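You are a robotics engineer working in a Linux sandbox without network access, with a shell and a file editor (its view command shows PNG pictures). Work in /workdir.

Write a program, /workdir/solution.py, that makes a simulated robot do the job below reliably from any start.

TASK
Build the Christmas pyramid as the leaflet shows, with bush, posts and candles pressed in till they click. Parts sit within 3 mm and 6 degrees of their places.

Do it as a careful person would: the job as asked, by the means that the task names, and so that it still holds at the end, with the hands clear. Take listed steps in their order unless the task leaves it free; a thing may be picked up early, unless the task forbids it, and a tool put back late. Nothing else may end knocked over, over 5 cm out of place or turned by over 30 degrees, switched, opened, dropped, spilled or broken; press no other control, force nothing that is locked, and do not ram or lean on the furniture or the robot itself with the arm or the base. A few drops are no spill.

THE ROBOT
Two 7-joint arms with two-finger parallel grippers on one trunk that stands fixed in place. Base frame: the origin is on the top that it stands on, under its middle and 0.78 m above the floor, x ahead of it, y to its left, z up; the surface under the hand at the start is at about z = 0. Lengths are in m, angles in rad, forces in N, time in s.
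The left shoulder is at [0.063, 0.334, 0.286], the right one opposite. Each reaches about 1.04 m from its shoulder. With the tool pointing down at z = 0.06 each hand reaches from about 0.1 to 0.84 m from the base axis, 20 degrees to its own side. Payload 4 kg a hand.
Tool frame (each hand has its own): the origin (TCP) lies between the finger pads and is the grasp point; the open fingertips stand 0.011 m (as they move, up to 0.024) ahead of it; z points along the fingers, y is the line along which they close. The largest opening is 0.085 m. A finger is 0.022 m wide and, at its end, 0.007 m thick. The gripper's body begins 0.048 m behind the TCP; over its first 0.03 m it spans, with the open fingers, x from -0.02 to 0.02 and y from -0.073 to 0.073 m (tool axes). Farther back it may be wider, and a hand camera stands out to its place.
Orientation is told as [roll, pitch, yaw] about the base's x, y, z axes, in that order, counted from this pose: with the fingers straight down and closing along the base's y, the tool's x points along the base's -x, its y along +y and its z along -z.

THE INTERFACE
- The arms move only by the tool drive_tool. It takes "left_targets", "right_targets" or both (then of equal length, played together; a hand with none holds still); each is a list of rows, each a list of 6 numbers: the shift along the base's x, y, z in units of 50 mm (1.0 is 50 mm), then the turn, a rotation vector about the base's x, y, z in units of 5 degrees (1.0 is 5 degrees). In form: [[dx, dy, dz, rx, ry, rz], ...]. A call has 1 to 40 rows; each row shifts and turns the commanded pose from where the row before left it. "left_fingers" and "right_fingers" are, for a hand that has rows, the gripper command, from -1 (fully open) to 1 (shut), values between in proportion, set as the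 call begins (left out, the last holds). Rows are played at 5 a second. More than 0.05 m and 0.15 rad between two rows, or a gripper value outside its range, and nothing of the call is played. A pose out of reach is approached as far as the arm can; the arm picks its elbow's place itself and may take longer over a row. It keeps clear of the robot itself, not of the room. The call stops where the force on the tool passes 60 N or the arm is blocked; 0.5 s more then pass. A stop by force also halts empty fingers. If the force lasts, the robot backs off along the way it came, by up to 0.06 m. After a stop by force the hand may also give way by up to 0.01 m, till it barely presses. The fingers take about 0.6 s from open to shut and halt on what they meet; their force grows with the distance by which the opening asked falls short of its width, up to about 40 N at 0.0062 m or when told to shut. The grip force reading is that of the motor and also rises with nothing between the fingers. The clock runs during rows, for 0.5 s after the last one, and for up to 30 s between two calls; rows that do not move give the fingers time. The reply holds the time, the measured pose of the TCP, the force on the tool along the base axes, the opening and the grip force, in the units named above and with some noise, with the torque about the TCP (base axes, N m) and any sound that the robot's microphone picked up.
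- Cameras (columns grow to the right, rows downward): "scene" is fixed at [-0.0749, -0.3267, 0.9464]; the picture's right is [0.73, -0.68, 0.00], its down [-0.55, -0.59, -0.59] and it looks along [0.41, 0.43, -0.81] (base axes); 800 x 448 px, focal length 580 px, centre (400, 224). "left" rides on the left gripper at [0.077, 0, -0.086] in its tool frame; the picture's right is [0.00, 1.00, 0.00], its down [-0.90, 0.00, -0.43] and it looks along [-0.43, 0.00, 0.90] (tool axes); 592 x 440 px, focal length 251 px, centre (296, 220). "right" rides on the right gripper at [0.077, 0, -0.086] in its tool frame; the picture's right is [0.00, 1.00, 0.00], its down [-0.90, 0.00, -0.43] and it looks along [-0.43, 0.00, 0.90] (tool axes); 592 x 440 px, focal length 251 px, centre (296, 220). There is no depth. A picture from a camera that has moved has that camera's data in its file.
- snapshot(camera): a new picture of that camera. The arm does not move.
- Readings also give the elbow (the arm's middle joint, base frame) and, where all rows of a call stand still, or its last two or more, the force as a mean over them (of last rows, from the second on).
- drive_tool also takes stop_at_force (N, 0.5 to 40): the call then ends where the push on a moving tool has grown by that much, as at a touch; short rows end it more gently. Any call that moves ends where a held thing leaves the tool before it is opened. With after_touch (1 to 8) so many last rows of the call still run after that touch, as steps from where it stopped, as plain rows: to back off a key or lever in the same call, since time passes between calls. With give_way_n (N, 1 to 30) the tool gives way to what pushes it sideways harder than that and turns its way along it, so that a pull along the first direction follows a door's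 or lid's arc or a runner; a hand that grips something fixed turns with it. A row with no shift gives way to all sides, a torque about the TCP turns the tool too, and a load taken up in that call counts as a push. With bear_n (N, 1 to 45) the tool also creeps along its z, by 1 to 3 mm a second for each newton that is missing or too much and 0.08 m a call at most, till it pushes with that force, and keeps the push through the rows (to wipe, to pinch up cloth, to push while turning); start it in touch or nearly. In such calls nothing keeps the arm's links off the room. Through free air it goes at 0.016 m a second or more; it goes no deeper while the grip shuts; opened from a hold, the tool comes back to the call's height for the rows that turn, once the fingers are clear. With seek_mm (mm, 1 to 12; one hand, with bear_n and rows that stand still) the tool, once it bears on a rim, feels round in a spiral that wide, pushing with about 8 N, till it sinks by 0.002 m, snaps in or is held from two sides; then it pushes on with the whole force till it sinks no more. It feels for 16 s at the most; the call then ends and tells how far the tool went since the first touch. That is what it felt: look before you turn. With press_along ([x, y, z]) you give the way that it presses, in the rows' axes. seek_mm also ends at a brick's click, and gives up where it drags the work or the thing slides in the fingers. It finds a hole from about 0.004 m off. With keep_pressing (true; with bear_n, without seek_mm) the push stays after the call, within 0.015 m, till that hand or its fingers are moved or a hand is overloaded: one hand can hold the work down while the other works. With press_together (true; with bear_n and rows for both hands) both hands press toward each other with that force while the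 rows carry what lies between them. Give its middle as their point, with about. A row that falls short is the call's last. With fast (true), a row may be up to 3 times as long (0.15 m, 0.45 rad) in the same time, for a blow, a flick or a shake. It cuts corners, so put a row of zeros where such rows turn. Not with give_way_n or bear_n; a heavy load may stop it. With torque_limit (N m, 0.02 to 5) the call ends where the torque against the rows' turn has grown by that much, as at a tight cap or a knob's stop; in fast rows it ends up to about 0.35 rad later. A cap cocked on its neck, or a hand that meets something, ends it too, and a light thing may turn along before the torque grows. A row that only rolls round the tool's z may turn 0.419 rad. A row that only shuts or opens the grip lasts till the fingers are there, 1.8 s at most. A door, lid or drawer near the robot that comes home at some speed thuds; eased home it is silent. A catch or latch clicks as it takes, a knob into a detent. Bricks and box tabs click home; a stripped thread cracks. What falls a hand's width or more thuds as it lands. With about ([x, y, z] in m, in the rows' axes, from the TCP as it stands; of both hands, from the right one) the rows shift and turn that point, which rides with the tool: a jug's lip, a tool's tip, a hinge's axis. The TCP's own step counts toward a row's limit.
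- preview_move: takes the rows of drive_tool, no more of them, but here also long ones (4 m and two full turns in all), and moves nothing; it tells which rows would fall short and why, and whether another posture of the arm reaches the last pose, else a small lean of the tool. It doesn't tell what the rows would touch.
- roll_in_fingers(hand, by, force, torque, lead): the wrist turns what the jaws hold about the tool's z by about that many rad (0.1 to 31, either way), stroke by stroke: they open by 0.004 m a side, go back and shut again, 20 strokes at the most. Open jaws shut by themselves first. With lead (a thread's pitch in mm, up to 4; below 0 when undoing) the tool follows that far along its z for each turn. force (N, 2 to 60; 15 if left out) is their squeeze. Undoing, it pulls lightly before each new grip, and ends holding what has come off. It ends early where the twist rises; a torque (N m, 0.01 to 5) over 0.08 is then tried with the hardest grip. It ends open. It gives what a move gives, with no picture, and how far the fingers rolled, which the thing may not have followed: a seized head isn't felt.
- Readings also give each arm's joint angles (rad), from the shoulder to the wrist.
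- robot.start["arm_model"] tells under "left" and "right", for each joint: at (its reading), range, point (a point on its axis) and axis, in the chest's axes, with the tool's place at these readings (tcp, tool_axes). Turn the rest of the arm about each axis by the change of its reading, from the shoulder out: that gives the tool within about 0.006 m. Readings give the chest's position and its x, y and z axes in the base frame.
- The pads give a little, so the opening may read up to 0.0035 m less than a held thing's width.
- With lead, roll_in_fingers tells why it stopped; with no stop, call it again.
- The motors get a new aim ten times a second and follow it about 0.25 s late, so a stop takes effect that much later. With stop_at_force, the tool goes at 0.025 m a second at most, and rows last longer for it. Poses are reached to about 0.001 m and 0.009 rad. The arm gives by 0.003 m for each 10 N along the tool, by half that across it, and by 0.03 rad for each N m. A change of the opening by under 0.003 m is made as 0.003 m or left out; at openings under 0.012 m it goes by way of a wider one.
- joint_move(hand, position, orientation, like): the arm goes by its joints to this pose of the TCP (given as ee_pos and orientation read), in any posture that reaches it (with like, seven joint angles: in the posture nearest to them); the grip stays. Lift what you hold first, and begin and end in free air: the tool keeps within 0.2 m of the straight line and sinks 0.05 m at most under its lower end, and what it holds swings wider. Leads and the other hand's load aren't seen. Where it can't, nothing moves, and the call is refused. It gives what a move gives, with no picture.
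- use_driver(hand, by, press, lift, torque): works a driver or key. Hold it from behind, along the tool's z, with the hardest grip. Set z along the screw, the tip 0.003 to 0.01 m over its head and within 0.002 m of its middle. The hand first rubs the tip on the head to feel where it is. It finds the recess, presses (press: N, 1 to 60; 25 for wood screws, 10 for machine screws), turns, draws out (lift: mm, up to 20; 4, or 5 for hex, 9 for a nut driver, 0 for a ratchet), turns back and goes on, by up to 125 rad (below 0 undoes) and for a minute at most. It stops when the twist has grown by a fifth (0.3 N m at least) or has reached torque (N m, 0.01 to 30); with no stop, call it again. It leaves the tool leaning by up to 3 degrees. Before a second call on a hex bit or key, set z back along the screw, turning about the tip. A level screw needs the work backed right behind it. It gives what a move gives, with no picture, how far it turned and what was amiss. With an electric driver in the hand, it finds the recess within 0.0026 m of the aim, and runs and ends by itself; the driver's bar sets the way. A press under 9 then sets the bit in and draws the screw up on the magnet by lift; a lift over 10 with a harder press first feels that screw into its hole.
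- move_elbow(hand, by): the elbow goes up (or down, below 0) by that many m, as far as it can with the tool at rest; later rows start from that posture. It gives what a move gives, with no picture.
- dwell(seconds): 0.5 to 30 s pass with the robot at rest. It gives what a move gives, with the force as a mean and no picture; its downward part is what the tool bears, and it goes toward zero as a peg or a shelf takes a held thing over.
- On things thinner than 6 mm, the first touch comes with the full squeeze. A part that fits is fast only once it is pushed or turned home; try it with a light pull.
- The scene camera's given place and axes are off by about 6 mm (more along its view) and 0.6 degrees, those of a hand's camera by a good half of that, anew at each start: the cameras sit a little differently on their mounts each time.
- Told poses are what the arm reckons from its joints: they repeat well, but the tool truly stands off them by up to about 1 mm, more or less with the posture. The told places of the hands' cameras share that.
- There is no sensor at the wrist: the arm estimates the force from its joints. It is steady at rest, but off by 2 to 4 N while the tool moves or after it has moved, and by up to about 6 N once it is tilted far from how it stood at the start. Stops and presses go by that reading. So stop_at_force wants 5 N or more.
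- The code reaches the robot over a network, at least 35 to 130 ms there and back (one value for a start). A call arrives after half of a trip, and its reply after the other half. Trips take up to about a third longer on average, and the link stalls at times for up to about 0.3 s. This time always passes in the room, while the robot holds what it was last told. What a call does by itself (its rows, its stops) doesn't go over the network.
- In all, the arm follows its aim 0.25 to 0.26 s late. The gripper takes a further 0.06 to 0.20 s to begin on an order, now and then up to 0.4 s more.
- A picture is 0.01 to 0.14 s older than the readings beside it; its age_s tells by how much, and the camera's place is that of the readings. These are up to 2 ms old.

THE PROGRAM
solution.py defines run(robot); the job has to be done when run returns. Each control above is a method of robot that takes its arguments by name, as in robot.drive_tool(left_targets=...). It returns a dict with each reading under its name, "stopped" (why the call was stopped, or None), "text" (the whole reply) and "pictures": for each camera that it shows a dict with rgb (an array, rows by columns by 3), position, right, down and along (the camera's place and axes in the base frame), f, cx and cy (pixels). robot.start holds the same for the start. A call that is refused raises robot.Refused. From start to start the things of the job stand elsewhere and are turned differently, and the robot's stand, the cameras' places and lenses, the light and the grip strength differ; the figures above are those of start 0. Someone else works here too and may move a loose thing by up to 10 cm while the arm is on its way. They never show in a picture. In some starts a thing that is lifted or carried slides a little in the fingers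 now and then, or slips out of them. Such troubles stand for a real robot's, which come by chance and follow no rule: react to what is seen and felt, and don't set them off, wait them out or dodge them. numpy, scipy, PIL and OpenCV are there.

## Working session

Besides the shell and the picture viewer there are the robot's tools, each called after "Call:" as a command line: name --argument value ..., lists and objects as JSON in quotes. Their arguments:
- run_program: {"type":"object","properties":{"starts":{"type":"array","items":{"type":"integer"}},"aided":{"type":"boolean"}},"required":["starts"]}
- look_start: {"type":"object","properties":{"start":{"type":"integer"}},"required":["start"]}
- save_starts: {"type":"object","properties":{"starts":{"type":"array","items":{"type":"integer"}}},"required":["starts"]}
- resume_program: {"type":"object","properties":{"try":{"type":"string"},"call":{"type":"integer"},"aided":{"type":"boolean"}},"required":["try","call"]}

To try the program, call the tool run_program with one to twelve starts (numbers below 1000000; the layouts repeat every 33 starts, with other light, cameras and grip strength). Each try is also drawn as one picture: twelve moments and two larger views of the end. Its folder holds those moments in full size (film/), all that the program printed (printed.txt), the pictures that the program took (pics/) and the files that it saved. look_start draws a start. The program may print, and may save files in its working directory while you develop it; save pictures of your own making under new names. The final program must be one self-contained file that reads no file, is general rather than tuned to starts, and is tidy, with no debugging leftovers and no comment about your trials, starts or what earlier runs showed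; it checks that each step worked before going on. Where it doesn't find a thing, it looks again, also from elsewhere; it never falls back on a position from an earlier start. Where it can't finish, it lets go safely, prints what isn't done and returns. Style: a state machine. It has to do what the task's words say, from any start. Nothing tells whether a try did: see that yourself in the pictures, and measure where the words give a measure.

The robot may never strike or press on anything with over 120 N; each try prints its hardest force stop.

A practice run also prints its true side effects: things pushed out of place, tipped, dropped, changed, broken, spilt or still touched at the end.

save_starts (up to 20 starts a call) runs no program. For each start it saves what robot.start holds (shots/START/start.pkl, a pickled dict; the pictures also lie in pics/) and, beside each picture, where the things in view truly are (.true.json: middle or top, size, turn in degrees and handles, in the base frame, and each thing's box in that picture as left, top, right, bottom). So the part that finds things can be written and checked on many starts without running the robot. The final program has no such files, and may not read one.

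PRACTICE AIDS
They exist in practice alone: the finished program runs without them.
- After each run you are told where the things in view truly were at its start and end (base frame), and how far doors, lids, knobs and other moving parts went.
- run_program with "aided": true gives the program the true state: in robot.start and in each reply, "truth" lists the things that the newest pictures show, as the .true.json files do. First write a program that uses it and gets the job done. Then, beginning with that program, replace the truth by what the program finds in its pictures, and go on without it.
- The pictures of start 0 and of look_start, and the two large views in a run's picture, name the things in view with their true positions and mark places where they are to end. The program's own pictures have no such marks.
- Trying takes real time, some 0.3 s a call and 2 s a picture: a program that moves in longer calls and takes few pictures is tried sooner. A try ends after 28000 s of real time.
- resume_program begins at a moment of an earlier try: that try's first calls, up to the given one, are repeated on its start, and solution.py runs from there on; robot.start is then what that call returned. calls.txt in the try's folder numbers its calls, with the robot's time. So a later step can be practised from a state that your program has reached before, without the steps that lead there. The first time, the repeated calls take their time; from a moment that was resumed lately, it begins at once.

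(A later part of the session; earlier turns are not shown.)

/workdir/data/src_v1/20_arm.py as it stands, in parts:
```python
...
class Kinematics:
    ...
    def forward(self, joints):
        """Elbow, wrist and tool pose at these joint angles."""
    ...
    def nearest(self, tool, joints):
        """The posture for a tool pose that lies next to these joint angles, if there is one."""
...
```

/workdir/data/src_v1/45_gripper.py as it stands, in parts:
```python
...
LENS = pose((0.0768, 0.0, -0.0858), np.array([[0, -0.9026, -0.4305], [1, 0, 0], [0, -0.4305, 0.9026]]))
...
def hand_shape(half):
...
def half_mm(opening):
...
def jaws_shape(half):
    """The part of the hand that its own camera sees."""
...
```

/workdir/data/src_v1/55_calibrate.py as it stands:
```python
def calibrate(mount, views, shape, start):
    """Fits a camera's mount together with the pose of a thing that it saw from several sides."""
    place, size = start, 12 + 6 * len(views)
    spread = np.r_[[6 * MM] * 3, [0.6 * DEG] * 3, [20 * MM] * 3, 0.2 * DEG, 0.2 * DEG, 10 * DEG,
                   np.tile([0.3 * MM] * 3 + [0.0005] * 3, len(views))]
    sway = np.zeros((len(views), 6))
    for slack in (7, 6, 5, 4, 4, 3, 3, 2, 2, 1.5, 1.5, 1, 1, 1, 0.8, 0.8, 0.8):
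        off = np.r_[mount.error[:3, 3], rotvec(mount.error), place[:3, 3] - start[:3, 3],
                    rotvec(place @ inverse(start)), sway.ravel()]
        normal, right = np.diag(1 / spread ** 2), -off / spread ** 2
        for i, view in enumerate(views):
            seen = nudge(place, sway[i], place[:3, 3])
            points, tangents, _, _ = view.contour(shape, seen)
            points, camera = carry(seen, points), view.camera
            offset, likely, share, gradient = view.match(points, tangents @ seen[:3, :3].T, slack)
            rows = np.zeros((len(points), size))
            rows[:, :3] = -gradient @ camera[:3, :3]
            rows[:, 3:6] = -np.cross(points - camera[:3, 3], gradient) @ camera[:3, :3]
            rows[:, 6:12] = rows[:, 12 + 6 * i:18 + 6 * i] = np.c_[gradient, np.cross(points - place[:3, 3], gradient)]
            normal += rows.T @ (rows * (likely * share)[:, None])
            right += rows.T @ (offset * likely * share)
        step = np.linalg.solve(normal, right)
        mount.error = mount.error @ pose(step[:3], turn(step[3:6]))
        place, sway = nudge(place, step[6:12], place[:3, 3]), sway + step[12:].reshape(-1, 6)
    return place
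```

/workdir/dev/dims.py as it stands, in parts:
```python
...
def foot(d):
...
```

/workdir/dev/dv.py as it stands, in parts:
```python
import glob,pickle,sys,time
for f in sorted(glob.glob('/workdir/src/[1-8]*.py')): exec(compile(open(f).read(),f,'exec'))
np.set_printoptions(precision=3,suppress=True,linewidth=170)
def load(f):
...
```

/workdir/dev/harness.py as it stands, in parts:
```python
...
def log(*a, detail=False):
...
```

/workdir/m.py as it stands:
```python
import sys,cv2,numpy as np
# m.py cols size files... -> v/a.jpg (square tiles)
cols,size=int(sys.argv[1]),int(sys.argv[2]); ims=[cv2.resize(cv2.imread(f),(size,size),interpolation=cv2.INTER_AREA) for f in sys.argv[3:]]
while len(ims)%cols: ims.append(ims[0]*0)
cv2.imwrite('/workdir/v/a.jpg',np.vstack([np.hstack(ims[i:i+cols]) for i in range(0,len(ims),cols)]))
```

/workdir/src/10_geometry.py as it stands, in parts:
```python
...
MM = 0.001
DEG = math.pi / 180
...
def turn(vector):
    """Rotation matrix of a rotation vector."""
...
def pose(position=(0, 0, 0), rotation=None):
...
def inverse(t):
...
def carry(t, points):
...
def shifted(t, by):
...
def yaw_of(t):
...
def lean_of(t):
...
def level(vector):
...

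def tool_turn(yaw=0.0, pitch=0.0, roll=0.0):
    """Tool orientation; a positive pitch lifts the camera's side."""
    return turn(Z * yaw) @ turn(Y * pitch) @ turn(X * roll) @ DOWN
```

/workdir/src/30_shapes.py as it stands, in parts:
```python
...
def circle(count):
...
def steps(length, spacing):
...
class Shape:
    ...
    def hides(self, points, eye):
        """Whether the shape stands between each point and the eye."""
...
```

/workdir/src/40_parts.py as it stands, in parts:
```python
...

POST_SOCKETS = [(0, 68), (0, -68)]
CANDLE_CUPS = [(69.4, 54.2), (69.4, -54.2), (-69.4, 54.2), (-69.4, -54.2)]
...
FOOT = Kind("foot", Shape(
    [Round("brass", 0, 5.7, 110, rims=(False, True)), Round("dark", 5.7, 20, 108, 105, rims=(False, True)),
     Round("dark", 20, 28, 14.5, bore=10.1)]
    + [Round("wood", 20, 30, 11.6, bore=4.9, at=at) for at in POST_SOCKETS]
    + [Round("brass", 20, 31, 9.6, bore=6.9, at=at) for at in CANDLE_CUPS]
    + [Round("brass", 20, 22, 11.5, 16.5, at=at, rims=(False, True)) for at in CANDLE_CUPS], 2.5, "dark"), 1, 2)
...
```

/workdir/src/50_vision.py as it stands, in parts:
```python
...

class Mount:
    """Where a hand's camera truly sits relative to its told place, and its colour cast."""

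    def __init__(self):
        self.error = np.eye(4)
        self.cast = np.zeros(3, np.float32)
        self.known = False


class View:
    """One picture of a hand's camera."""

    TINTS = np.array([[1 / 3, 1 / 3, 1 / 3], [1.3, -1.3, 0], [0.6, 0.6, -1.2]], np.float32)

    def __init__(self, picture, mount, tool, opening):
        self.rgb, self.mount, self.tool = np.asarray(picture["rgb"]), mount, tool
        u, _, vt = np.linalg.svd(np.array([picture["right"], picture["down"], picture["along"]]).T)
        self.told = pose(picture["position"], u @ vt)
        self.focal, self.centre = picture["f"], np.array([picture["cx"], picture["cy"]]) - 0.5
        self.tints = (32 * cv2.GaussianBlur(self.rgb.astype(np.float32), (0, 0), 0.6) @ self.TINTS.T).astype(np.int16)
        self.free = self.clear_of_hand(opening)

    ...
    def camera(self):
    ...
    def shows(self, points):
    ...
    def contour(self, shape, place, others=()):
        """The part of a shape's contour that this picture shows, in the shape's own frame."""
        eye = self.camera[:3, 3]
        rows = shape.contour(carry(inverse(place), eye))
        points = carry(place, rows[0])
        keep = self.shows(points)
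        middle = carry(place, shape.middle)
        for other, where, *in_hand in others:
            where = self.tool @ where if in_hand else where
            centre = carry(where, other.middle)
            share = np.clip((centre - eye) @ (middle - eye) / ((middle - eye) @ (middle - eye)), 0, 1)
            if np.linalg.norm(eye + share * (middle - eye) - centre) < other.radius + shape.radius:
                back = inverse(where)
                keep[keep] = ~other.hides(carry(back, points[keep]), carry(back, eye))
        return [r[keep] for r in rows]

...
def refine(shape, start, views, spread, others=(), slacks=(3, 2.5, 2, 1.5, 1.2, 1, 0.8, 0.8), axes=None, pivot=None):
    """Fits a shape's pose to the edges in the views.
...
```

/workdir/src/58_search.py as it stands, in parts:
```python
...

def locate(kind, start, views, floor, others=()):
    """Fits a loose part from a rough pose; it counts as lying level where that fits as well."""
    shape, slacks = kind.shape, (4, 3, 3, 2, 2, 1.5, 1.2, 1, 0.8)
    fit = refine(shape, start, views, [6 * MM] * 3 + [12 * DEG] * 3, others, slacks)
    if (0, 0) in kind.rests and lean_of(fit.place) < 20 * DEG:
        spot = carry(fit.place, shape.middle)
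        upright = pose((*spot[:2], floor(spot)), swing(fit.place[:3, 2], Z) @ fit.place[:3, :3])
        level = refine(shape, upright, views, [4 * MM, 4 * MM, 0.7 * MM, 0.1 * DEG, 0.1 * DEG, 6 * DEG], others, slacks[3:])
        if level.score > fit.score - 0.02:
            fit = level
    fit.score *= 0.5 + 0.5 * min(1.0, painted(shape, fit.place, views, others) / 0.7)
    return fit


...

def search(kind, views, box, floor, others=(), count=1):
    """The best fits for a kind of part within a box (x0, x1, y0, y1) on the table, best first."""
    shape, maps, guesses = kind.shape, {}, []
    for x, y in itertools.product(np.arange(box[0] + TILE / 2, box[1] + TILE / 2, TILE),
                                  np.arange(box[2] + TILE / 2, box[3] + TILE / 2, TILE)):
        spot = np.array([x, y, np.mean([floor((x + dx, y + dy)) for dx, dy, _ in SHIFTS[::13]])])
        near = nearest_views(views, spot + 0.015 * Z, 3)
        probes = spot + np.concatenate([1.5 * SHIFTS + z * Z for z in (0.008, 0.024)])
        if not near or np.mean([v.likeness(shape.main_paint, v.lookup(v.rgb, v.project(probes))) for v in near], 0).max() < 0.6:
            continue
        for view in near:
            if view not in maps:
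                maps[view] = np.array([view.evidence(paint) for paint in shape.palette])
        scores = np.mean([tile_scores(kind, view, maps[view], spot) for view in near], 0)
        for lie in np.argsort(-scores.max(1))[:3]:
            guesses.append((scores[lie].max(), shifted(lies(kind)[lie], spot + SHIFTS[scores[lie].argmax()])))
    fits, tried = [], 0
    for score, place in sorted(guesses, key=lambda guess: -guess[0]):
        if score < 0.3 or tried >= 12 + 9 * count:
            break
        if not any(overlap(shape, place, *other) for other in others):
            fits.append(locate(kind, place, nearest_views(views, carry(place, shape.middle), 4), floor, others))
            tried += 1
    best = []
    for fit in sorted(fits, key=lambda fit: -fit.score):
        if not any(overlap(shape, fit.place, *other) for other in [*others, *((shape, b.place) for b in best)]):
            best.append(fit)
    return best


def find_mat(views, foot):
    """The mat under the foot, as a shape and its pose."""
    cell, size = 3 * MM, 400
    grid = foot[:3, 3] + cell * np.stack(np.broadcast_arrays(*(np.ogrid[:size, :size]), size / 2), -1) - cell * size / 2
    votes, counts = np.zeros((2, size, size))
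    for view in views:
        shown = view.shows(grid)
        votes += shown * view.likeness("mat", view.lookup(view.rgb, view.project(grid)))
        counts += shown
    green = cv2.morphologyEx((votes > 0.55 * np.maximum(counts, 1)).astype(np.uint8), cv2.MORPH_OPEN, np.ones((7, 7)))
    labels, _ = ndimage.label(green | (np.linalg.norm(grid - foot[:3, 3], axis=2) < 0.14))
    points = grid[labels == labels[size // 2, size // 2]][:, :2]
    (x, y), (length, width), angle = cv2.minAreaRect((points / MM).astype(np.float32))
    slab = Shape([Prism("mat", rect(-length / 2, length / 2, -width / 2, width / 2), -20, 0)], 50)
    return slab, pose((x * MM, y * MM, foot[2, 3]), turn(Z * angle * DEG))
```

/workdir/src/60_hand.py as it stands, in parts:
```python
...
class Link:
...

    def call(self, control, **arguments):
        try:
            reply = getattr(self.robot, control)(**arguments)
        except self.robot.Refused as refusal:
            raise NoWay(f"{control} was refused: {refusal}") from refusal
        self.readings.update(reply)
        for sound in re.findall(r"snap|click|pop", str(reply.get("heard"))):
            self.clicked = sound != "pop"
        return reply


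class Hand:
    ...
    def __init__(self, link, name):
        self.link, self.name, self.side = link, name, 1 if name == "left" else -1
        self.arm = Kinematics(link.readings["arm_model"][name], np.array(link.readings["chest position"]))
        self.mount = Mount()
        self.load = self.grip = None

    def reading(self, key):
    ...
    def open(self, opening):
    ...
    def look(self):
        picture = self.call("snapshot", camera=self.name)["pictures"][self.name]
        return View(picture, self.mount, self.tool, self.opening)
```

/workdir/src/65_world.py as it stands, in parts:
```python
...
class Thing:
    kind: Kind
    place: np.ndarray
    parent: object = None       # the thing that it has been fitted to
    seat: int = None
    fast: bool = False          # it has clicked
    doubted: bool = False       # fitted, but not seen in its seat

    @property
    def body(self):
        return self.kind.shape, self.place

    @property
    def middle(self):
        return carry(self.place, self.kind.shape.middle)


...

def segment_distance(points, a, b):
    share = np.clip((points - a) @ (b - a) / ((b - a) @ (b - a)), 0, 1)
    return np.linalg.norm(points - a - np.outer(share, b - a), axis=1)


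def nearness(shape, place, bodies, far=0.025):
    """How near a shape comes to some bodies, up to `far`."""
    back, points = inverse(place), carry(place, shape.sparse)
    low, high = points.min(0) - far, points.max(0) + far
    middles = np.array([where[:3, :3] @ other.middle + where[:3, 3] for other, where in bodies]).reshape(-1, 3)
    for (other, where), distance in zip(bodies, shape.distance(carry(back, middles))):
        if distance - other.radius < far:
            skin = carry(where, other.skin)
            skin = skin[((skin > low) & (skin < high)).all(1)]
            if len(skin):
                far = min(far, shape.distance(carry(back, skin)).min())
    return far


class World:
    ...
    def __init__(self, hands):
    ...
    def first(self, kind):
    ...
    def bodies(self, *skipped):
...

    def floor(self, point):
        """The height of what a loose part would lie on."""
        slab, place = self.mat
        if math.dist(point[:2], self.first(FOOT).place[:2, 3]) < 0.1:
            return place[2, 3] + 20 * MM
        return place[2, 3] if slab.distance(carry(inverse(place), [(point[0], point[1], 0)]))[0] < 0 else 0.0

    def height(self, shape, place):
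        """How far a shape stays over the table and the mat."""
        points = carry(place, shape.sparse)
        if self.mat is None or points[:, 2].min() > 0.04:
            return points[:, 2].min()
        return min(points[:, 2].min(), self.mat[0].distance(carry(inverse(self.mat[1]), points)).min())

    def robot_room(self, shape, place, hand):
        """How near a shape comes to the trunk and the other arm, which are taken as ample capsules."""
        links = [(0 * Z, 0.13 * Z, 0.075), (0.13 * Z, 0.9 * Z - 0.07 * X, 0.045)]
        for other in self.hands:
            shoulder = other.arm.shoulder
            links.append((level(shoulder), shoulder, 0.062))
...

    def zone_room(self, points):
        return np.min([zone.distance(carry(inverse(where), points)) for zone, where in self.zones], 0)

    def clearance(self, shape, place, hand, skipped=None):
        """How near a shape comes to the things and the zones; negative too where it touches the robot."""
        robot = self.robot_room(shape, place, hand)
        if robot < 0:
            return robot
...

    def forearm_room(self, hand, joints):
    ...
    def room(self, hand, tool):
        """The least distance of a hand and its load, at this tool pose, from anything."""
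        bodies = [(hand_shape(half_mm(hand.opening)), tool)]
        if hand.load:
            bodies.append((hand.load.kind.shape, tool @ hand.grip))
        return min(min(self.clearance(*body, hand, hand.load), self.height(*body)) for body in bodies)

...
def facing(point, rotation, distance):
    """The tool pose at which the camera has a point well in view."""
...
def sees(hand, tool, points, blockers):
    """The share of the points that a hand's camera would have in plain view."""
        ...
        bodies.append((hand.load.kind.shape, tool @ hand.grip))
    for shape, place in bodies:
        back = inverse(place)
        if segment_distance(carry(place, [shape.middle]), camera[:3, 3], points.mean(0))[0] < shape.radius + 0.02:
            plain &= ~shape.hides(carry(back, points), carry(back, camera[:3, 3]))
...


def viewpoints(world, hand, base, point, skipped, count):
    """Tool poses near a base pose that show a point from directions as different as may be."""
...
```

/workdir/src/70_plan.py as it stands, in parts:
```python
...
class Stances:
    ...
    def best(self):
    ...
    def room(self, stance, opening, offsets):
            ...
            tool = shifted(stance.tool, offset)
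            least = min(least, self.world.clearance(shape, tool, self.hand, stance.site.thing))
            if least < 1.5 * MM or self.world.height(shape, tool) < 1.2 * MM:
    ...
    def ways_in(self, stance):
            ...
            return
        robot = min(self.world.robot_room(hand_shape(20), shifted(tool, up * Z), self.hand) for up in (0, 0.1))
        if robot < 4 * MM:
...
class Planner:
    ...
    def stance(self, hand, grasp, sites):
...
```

```bash
cd /workdir; ls runs/018_start3/pics | head -5; ls runs/018_start3/pics | wc -l; ls runs/018_start3/; python3 -c "
import json;print(json.dumps(json.load(open('shots/3/pics/000_scene.true.json'))['things'][1]))"; ls runs/018_start3/o | grep grip | tr '\n' ' '; grep -n '^ *\(8[5-9]\|9[0-3]\)\b' runs/018_start3/calls.txt | cut -c1-150
```

```text
000_left.json
000_left.png
000_right.json
000_right.png
000_scene.json
302
calls.txt
ck
film
film.png
log.txt
o
pics
printed.txt
solution.py
{"name": "steel spindle", "centre": [0.47, -0.13, 0.097], "size": [0.018, 0.018, 0.176], "yaw": -90.0, "tilt": 0, "foot_top_z": [0.009, 0.185], "box": [562, 214, 593, 252]}
0061_003_grip.jpg 0064_004_grip.jpg 0068_005_grip.jpg 0092_009_grip.jpg 0096_010_grip.jpg 0099_011_grip.jpg 0144_016_grip.jpg 0152_017_grip.jpg 0154_020_grip.jpg 0210_027_grip.jpg 0214_028_grip.jpg 0217_029_grip.jpg 0238_033_grip.jpg 0242_034_grip.jpg 0245_035_grip.jpg 0267_039_grip.jpg 0270_040_grip.jpg 0273_041_grip.jpg 0294_045_grip.jpg 0297_046_grip.jpg 0300_047_grip.jpg 0325_051_grip.jpg 0329_052_grip.jpg 0332_053_grip.jpg 0358_057_grip.jpg 0364_058_grip.jpg 0366_061_grip.jpg 0397_068_grip.jpg 0401_069_grip.jpg 0404_070_grip.jpg 0443_072_grip.jpg 0446_073_grip.jpg 0489_078_grip.jpg 0491_079_grip.jpg 0493_080_grip.jpg 0496_081_grip.jpg 0519_085_grip.jpg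 0523_086_grip.jpg 0525_087_grip.jpg 0528_088_grip.jpg 0554_092_grip.jpg 0557_093_grip.jpg 0560_094_grip.jpg 0583_098_grip.jpg 0588_099_grip.jpg 0590_102_grip.jpg 0614_109_grip.jpg 0618_110_grip.jpg 0622_111_grip.jpg 0643_115_grip.jpg 0647_116_grip.jpg 0662_119_grip.jpg 0664_120_grip.jpg 0667_121_grip.jpg 0689_125_grip.jpg 0693_126_grip.jpg 0696_127_grip.jpg 0718_131_grip.jpg 0725_132_grip.jpg 0727_133_grip.jpg 0729_134_grip.jpg 0732_135_grip.jpg 85:85 167.7 s snapshot
86:86 169.4 s drive_tool
87:87 169.5 s snapshot
88:88 170.7 s drive_tool
89:89 172.8 s drive_tool
90:90 174.6 s drive_tool
91:91 176.0 s drive_tool
92:92 176.2 s snapshot
93:93 179.2 s drive_tool
```

```bash
cd /workdir; cd runs/018_start3; python3 - <<'E'
import cv2,numpy as np,glob
ims=[]
import os
fs=sorted(os.listdir('pics'))
def near(n):
    return [f for f in fs if f.endswith('.png')]
print(fs[60:70])
E
cat pics/$(ls pics | grep json | sed -n 40p) | head -c 600
```

```text
['082_right.json', '082_right.png', '086_right.json', '086_right.png', '101_right.json', '101_right.png', '105_right.json', '105_right.png', '108_right.json', '108_right.png']
{"position": [0.3571, 0.1797, 0.3034], "right": [1.0, 0.0064, 0.0011], "down": [0.0056, -0.9293, 0.3693], "along": [0.0034, -0.3692, -0.9294], "f": 250.6, "cx": 296.0, "cy": 220.0, "age_s": 0.082}
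```

```bash
cd /workdir; python3 m.py 4 330 runs/018_start3/o/{0061_003,0092_009,0210_027,0294_045,0397_068,0489_078,0614_109,0718_131}_grip.jpg
```

```text
(no output)
```

View /workdir/v/a.jpg

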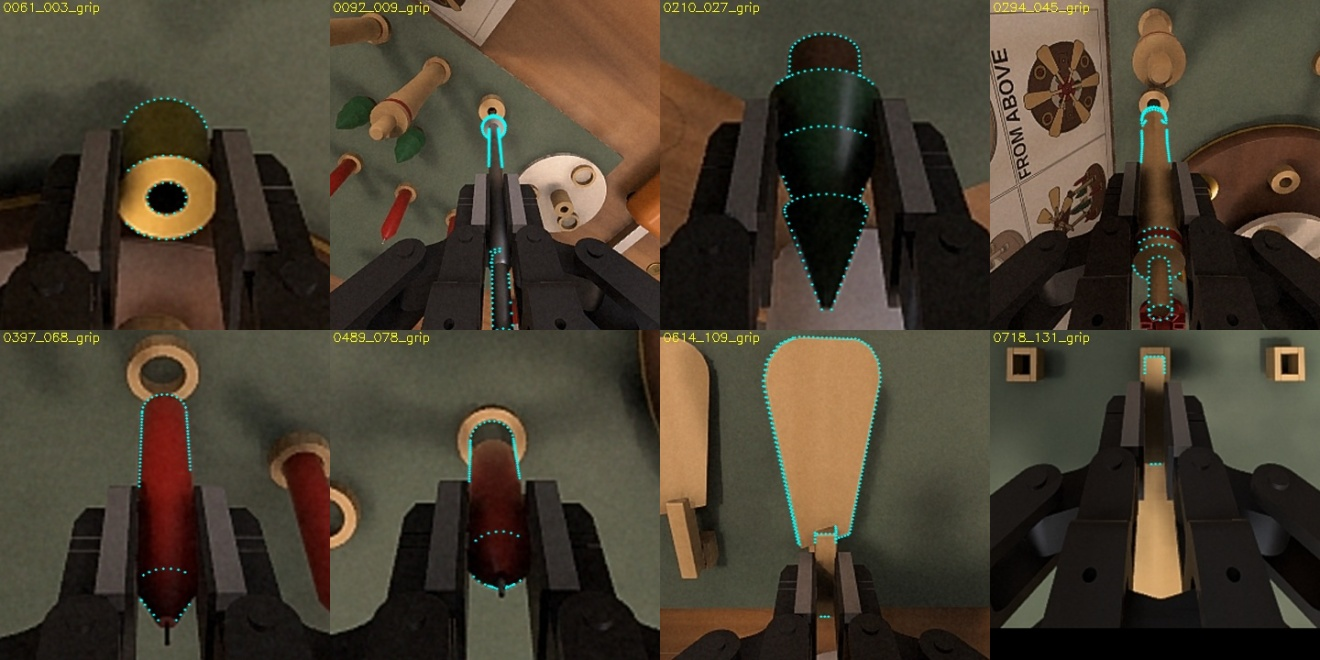

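```bash
cd /workdir; cp -r src data/src_v2
cat dev/fake.py; python3 - <<'E'
import re
def sub(f,a,b,n=1):
    p='/workdir/src/'+f; s=open(p).read(); assert s.count(a)>=1,(f,a); assert n==0 or s.count(a)==n,(f,a,s.count(a)); open(p,'w').write(s.replace(a,b))
# --- vision
sub('50_vision.py','''    """One picture of a hand's camera."""''','''    """One picture of a hand's camera; `passing` are the bodies that stood about only while it was taken."""''')
sub('50_vision.py','''    def __init__(self, picture, mount, tool, opening):
        self.rgb, self.mount, self.tool = np.asarray(picture["rgb"]), mount, tool''','''    def __init__(self, picture, mount, opening, passing=()):
        self.rgb, self.mount, self.passing = np.asarray(picture["rgb"]), mount, passing''')
s=open('/workdir/src/50_vision.py').read()
a=s.index("        keep = self.shows(points)\n"); b=s.index("        return [r[keep] for r in rows]")
s=s[:a]+'''        keep = self.shows(points)
        keep[keep] = in_sight(points[keep], eye, [*others, *(body for body in self.passing if body[0] is not shape)])
'''+s[b:]
s=s.replace('''class Mount:''','''def in_sight(points, eye, bodies):
    """Which of the points no body hides from an eye."""
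    seen = np.ones(len(points), bool)
    if len(points) and len(bodies):
        middle = points.mean(0)
        reach = np.linalg.norm(points - middle, axis=1).max()
        for (shape, place), aside in zip(bodies, segment_distance(middles(bodies), eye, middle)):
            if aside < shape.radius + reach:
                back = inverse(place)
                seen[seen] = ~shape.hides(carry(back, points[seen]), carry(back, eye))
    return seen


class Mount:''')
open('/workdir/src/50_vision.py','w').write(s)
sub('10_geometry.py','''def tool_turn(''','''def segment_distance(points, a, b):
    share = np.clip((points - a) @ (b - a) / ((b - a) @ (b - a)), 0, 1)
    return np.linalg.norm(points - a - np.outer(share, b - a), axis=1)


def tool_turn(''')
sub('65_world.py','''def segment_distance(points, a, b):
    share = np.clip((points - a) @ (b - a) / ((b - a) @ (b - a)), 0, 1)
    return np.linalg.norm(points - a - np.outer(share, b - a), axis=1)


''','')
open('/workdir/src/30_shapes.py','a').write('''

def middles(bodies):
    """The middles of some bodies; a body is a shape with its pose."""
    return np.array([place[:3, :3] @ shape.middle + place[:3, 3] for shape, place in bodies]).reshape(-1, 3)
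''')
sub('65_world.py','''    middles = np.array([where[:3, :3] @ other.middle + where[:3, 3] for other, where in bodies]).reshape(-1, 3)
    for (other, where), distance in zip(bodies, shape.distance(carry(back, middles))):''','''    for (other, where), distance in zip(bodies, shape.distance(carry(back, middles(bodies)))):''')
# --- calibration: the foot stands on the mat
sub('40_parts.py','POST_SOCKETS = ','MAT_TOP = 9 * MM\nPOST_SOCKETS = ')
sub('55_calibrate.py','''    place, size = start, 12 + 6 * len(views)
    spread = np.r_[[6 * MM] * 3, [0.6 * DEG] * 3, [20 * MM] * 3, 0.2 * DEG,''','''    place, size = start, 12 + 6 * len(views)
    start = pose((*start[:2, 3], MAT_TOP), turn(Z * yaw_of(start)))
    spread = np.r_[[6 * MM] * 3, [0.6 * DEG] * 3, 20 * MM, 20 * MM, 0.4 * MM, 0.2 * DEG,''')
sub('55_calibrate.py','of a thing that it saw from several sides','of a thing on the mat that it saw from several sides')
# --- search
sub('58_search.py','''def locate(kind, start, views, floor, others=()):''','''def locate(kind, start, views, world, others=()):''')
sub('58_search.py','''    if (0, 0) in kind.rests and lean_of(fit.place) < 20 * DEG:
        spot = carry(fit.place, shape.middle)
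        upright = pose((*spot[:2], floor(spot)),''','''    sunk = -world.height(shape, fit.place)
    if sunk > 1.5 * MM:
        raised = shifted(fit.place, (sunk - 0.5 * MM) * Z)
        fit = refine(shape, raised, views, [3 * MM, 3 * MM, 0.2 * MM] + [3 * DEG] * 3, others, slacks[3:])
    if (0, 0) in kind.rests and lean_of(fit.place) < 20 * DEG:
        spot = carry(fit.place, shape.middle)
        upright = pose((*spot[:2], world.floor(spot, kind)),''')
sub('58_search.py','def search(kind, views, box, floor,','def search(kind, views, box, world,')
sub('58_search.py','np.mean([floor((x + dx, y + dy)) for','np.mean([world.floor((x + dx, y + dy), kind) for')
sub('58_search.py','4), floor, others))','4), world, others))')
sub('58_search.py','pose((x * MM, y * MM, foot[2, 3]),','pose((x * MM, y * MM, MAT_TOP),')
# --- hand
sub('60_hand.py','''        self.load = self.grip = None
''','''        self.other = self.load = self.grip = None
        self.parking = pose((0.30, 0.63 * self.side, 0.33), tool_turn(math.pi + 0.5 * self.side))
        self.parked_links = self.links(self.arm.best(self.parking)[0])
''')
sub('60_hand.py','''    @property
    def held(self):''','''    @property
    def shape(self):
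        return hand_shape(half_mm(self.opening))

    @property
    def held(self):''')
sub('60_hand.py','''    def call(self, control, **arguments):
        reply = self.link.call(control, **arguments)
        if self.load:''','''    def links(self, joints):
        """The arm and the hand as ample capsules: two ends and a radius each."""
        elbow, wrist, tool = self.arm.forward(joints)
        return [(self.arm.shoulder, elbow, 0.08), (elbow, wrist, 0.08), (wrist, carry(tool, -0.06 * Z), 0.1)]

    def call(self, control, **arguments):
        reply = self.link.call(control, **arguments)
        if self.load:''')
sub('60_hand.py','''        return View(picture, self.mount, self.tool, self.opening)''','''        loads = [hand.load.body for hand in (self, self.other) if hand.load]
        return View(picture, self.mount, self.opening, [*loads, (self.other.shape, self.other.tool)])''')
# --- world
s=open('/workdir/src/65_world.py').read()
a=s.index("    def floor(self, point):"); b=s.index("    def height(self")
s=s[:a]+'''    def floor(self, point, kind):
        """The height of what a loose part would lie on."""
        if kind is FOOT:
            return MAT_TOP
        slab, place = self.mat
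        if math.dist(point[:2], self.first(FOOT).place[:2, 3]) < 0.1:
            return MAT_TOP + 20 * MM
        return MAT_TOP if slab.distance(carry(inverse(place), [(point[0], point[1], 0)]))[0] < 0 else 0.0

'''+s[b:]
a=s.index("    def robot_room("); b=s.index("    def zone_room(")
s=s[:a]+'''    def robot_room(self, shape, place, other_arm):
        """How near a shape comes to the trunk and to the links of the other arm."""
        links = [(0 * Z, 0.13 * Z, 0.075), (0.13 * Z, 0.9 * Z - 0.07 * X, 0.045), *other_arm,
                 *((level(hand.arm.shoulder), hand.arm.shoulder, 0.062) for hand in self.hands)]
        points = carry(place, shape.sparse)
        return min(segment_distance(points, a, b).min() - radius for a, b, radius in links)

'''+s[b:]
s=s.replace('''    def clearance(self, shape, place, hand, skipped=None):''','''    def clearance(self, shape, place, other_arm, skipped=None):''').replace("robot = self.robot_room(shape, place, hand)","robot = self.robot_room(shape, place, other_arm)")
s=s.replace('''        bodies = [(hand_shape(half_mm(hand.opening)), tool)]
''','''        bodies, other_arm = [(hand.shape, tool)], hand.other.links(hand.other.joints)
''').replace("self.clearance(*body, hand, hand.load)","self.clearance(*body, other_arm, hand.load)")
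a=s.index("    for shape, place in bodies:\n        back = inverse(place)\n        if segment_distance"); b=s.index("def viewpoints(")
s=s[:a]+'''    return (plain & in_sight(points, camera[:3, 3], bodies)).mean()


'''+s[b:]
s+='''

def slide_information(hand, eye, blockers):
    """How much the edges that an eye sees of a held part tell of its shift and turn between the pads."""
    tool, place = hand.tool, hand.held
    points, tangents, _, _ = hand.load.kind.shape.contour(carry(inverse(place), eye))
    seen = in_sight(carry(place, points), eye, blockers)
    points, tangents = carry(place, points[seen]), tangents[seen] @ place[:3, :3].T
    normals = np.cross(tangents, points - eye) / ((points - eye) ** 2).sum(1)[:, None]
    rows = np.c_[normals @ tool[:3, (0, 2)], np.cross(points - tool[:3, 3], normals) @ tool[:3, 1] / 0.03]
    return rows.T @ rows


def arms_apart(links, others):
    return min(segment_distance(np.linspace(a, b, 8), c, d).min() - r - s for a, b, r in links for c, d, s in others)


def side_views(world, worker, tools):
    """Poses, best first, from which the other hand sees a held part and keeps clear of the worker at these tool poses."""
    helper, part = worker.other, worker.load
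    point, things = (part.middle + part.place[:3, 3]) / 2, world.bodies(part)
    postures = [worker.joints] + [worker.arm.nearest(tool, worker.joints) for tool in tools]
    sweep = [link for joints in postures if joints is not None for link in worker.links(joints)]
    jaws = jaws_shape(half_mm(worker.opening)), worker.tool
    known = slide_information(worker, carry(worker.tool, LENS[:3, 3]), [jaws]) + 10 * np.eye(3)
    rim, blockers = carry(world.first(FOOT).place, 0.105 * circle(12) + 0.02 * Z), [(worker.shape, worker.tool), *things]
    choices = []
    for yaw, pitch, spin in itertools.product(steps(16, 1) * 2 * math.pi, (45, 65), (0, -1, 1)):
        rotation = tool_turn(yaw, pitch * DEG) @ turn(Z * spin * math.pi / 2)
        for distance in (0.23, 0.27, 0.32):
            tool = facing(point, rotation, distance)
            joints, cost = helper.arm.best(tool)
            if (cost < 3 and arms_apart(helper.links(joints), sweep) > 0.015 and world.room(helper, tool) > 0.021
                    and world.forearm_room(helper, joints) > 0.02):
                told = known + slide_information(worker, carry(tool, LENS[:3, 3]), blockers)
                merit = np.log(np.linalg.det(told)) + 2 * min(0.5, sees(helper, tool, rim, []))
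                choices.append((merit - 0.3 * cost - 0.3 * abs(joints - helper.joints).max(), tool))
                break
    return [tool for _, tool in sorted(choices, key=lambda choice: -choice[0])]
'''
open('/workdir/src/65_world.py','w').write(s)
# --- plan
sub('70_plan.py','self.world.clearance(shape, tool, self.hand, stance.site.thing)','self.world.clearance(shape, tool, self.hand.other.parked_links, stance.site.thing)')
sub('70_plan.py','''        robot = min(self.world.robot_room(hand_shape(20), shifted(tool, up * Z), self.hand) for up in (0, 0.1))''','''        other_arm = self.hand.other.parked_links
        robot = min(self.world.robot_room(hand_shape(20), shifted(tool, up * Z), other_arm) for up in (0, 0.1))''')
E
```

```text
import pickle
class Fake:
    """kinematic stand-in for the robot, for planner tests"""
    class Refused(Exception): pass
    def __init__(s,n=2):
        s.start=pickle.load(open(f'/workdir/shots/{n}/start.pkl','rb')); s.r=dict(s.start); s.t=0
        s.k={h:Kinematics(s.start['arm_model'][h],np.array(s.start['chest position'])) for h in HANDS}
    def put(s,h,T,q):
        s.r[h+'_ee_pos']=T[:3,3]; s.r[h+'_orientation']=Rotation.from_matrix(T[:3,:3]@DOWN).as_euler('xyz'); s.r[h+'_joint angles']=q; s.r['t']=s.t; s.r['stopped']=None
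        return s.r
    def joint_move(s,hand,position,orientation,like):
        s.t+=.7+abs(np.array(like)-s.r[hand+'_joint angles']).max()/.35
        return s.put(hand,pose(position,Rotation.from_euler('xyz',orientation).as_matrix()@DOWN),np.array(like))
    def drive_tool(s,**a):
        h='left' if 'left_targets' in a else 'right'; d=np.sum(a[h+'_targets'],0); s.t+=.5+.2*len(a[h+'_targets'])
        T=pose(s.r[h+'_ee_pos']+d[:3]*.05,turn(d[3:]*5*DEG)@Rotation.from_euler('xyz',s.r[h+'_orientation']).as_matrix()@DOWN)
        if h+'_fingers' in a: s.r[h+'_grip_width']=.085*(1-a[h+'_fingers'])/2
        q=s.k[h].nearest(T,np.array(s.r[h+'_joint angles']))
        return s.put(h,T,q if q is not None else s.r[h+'_joint angles'])
```

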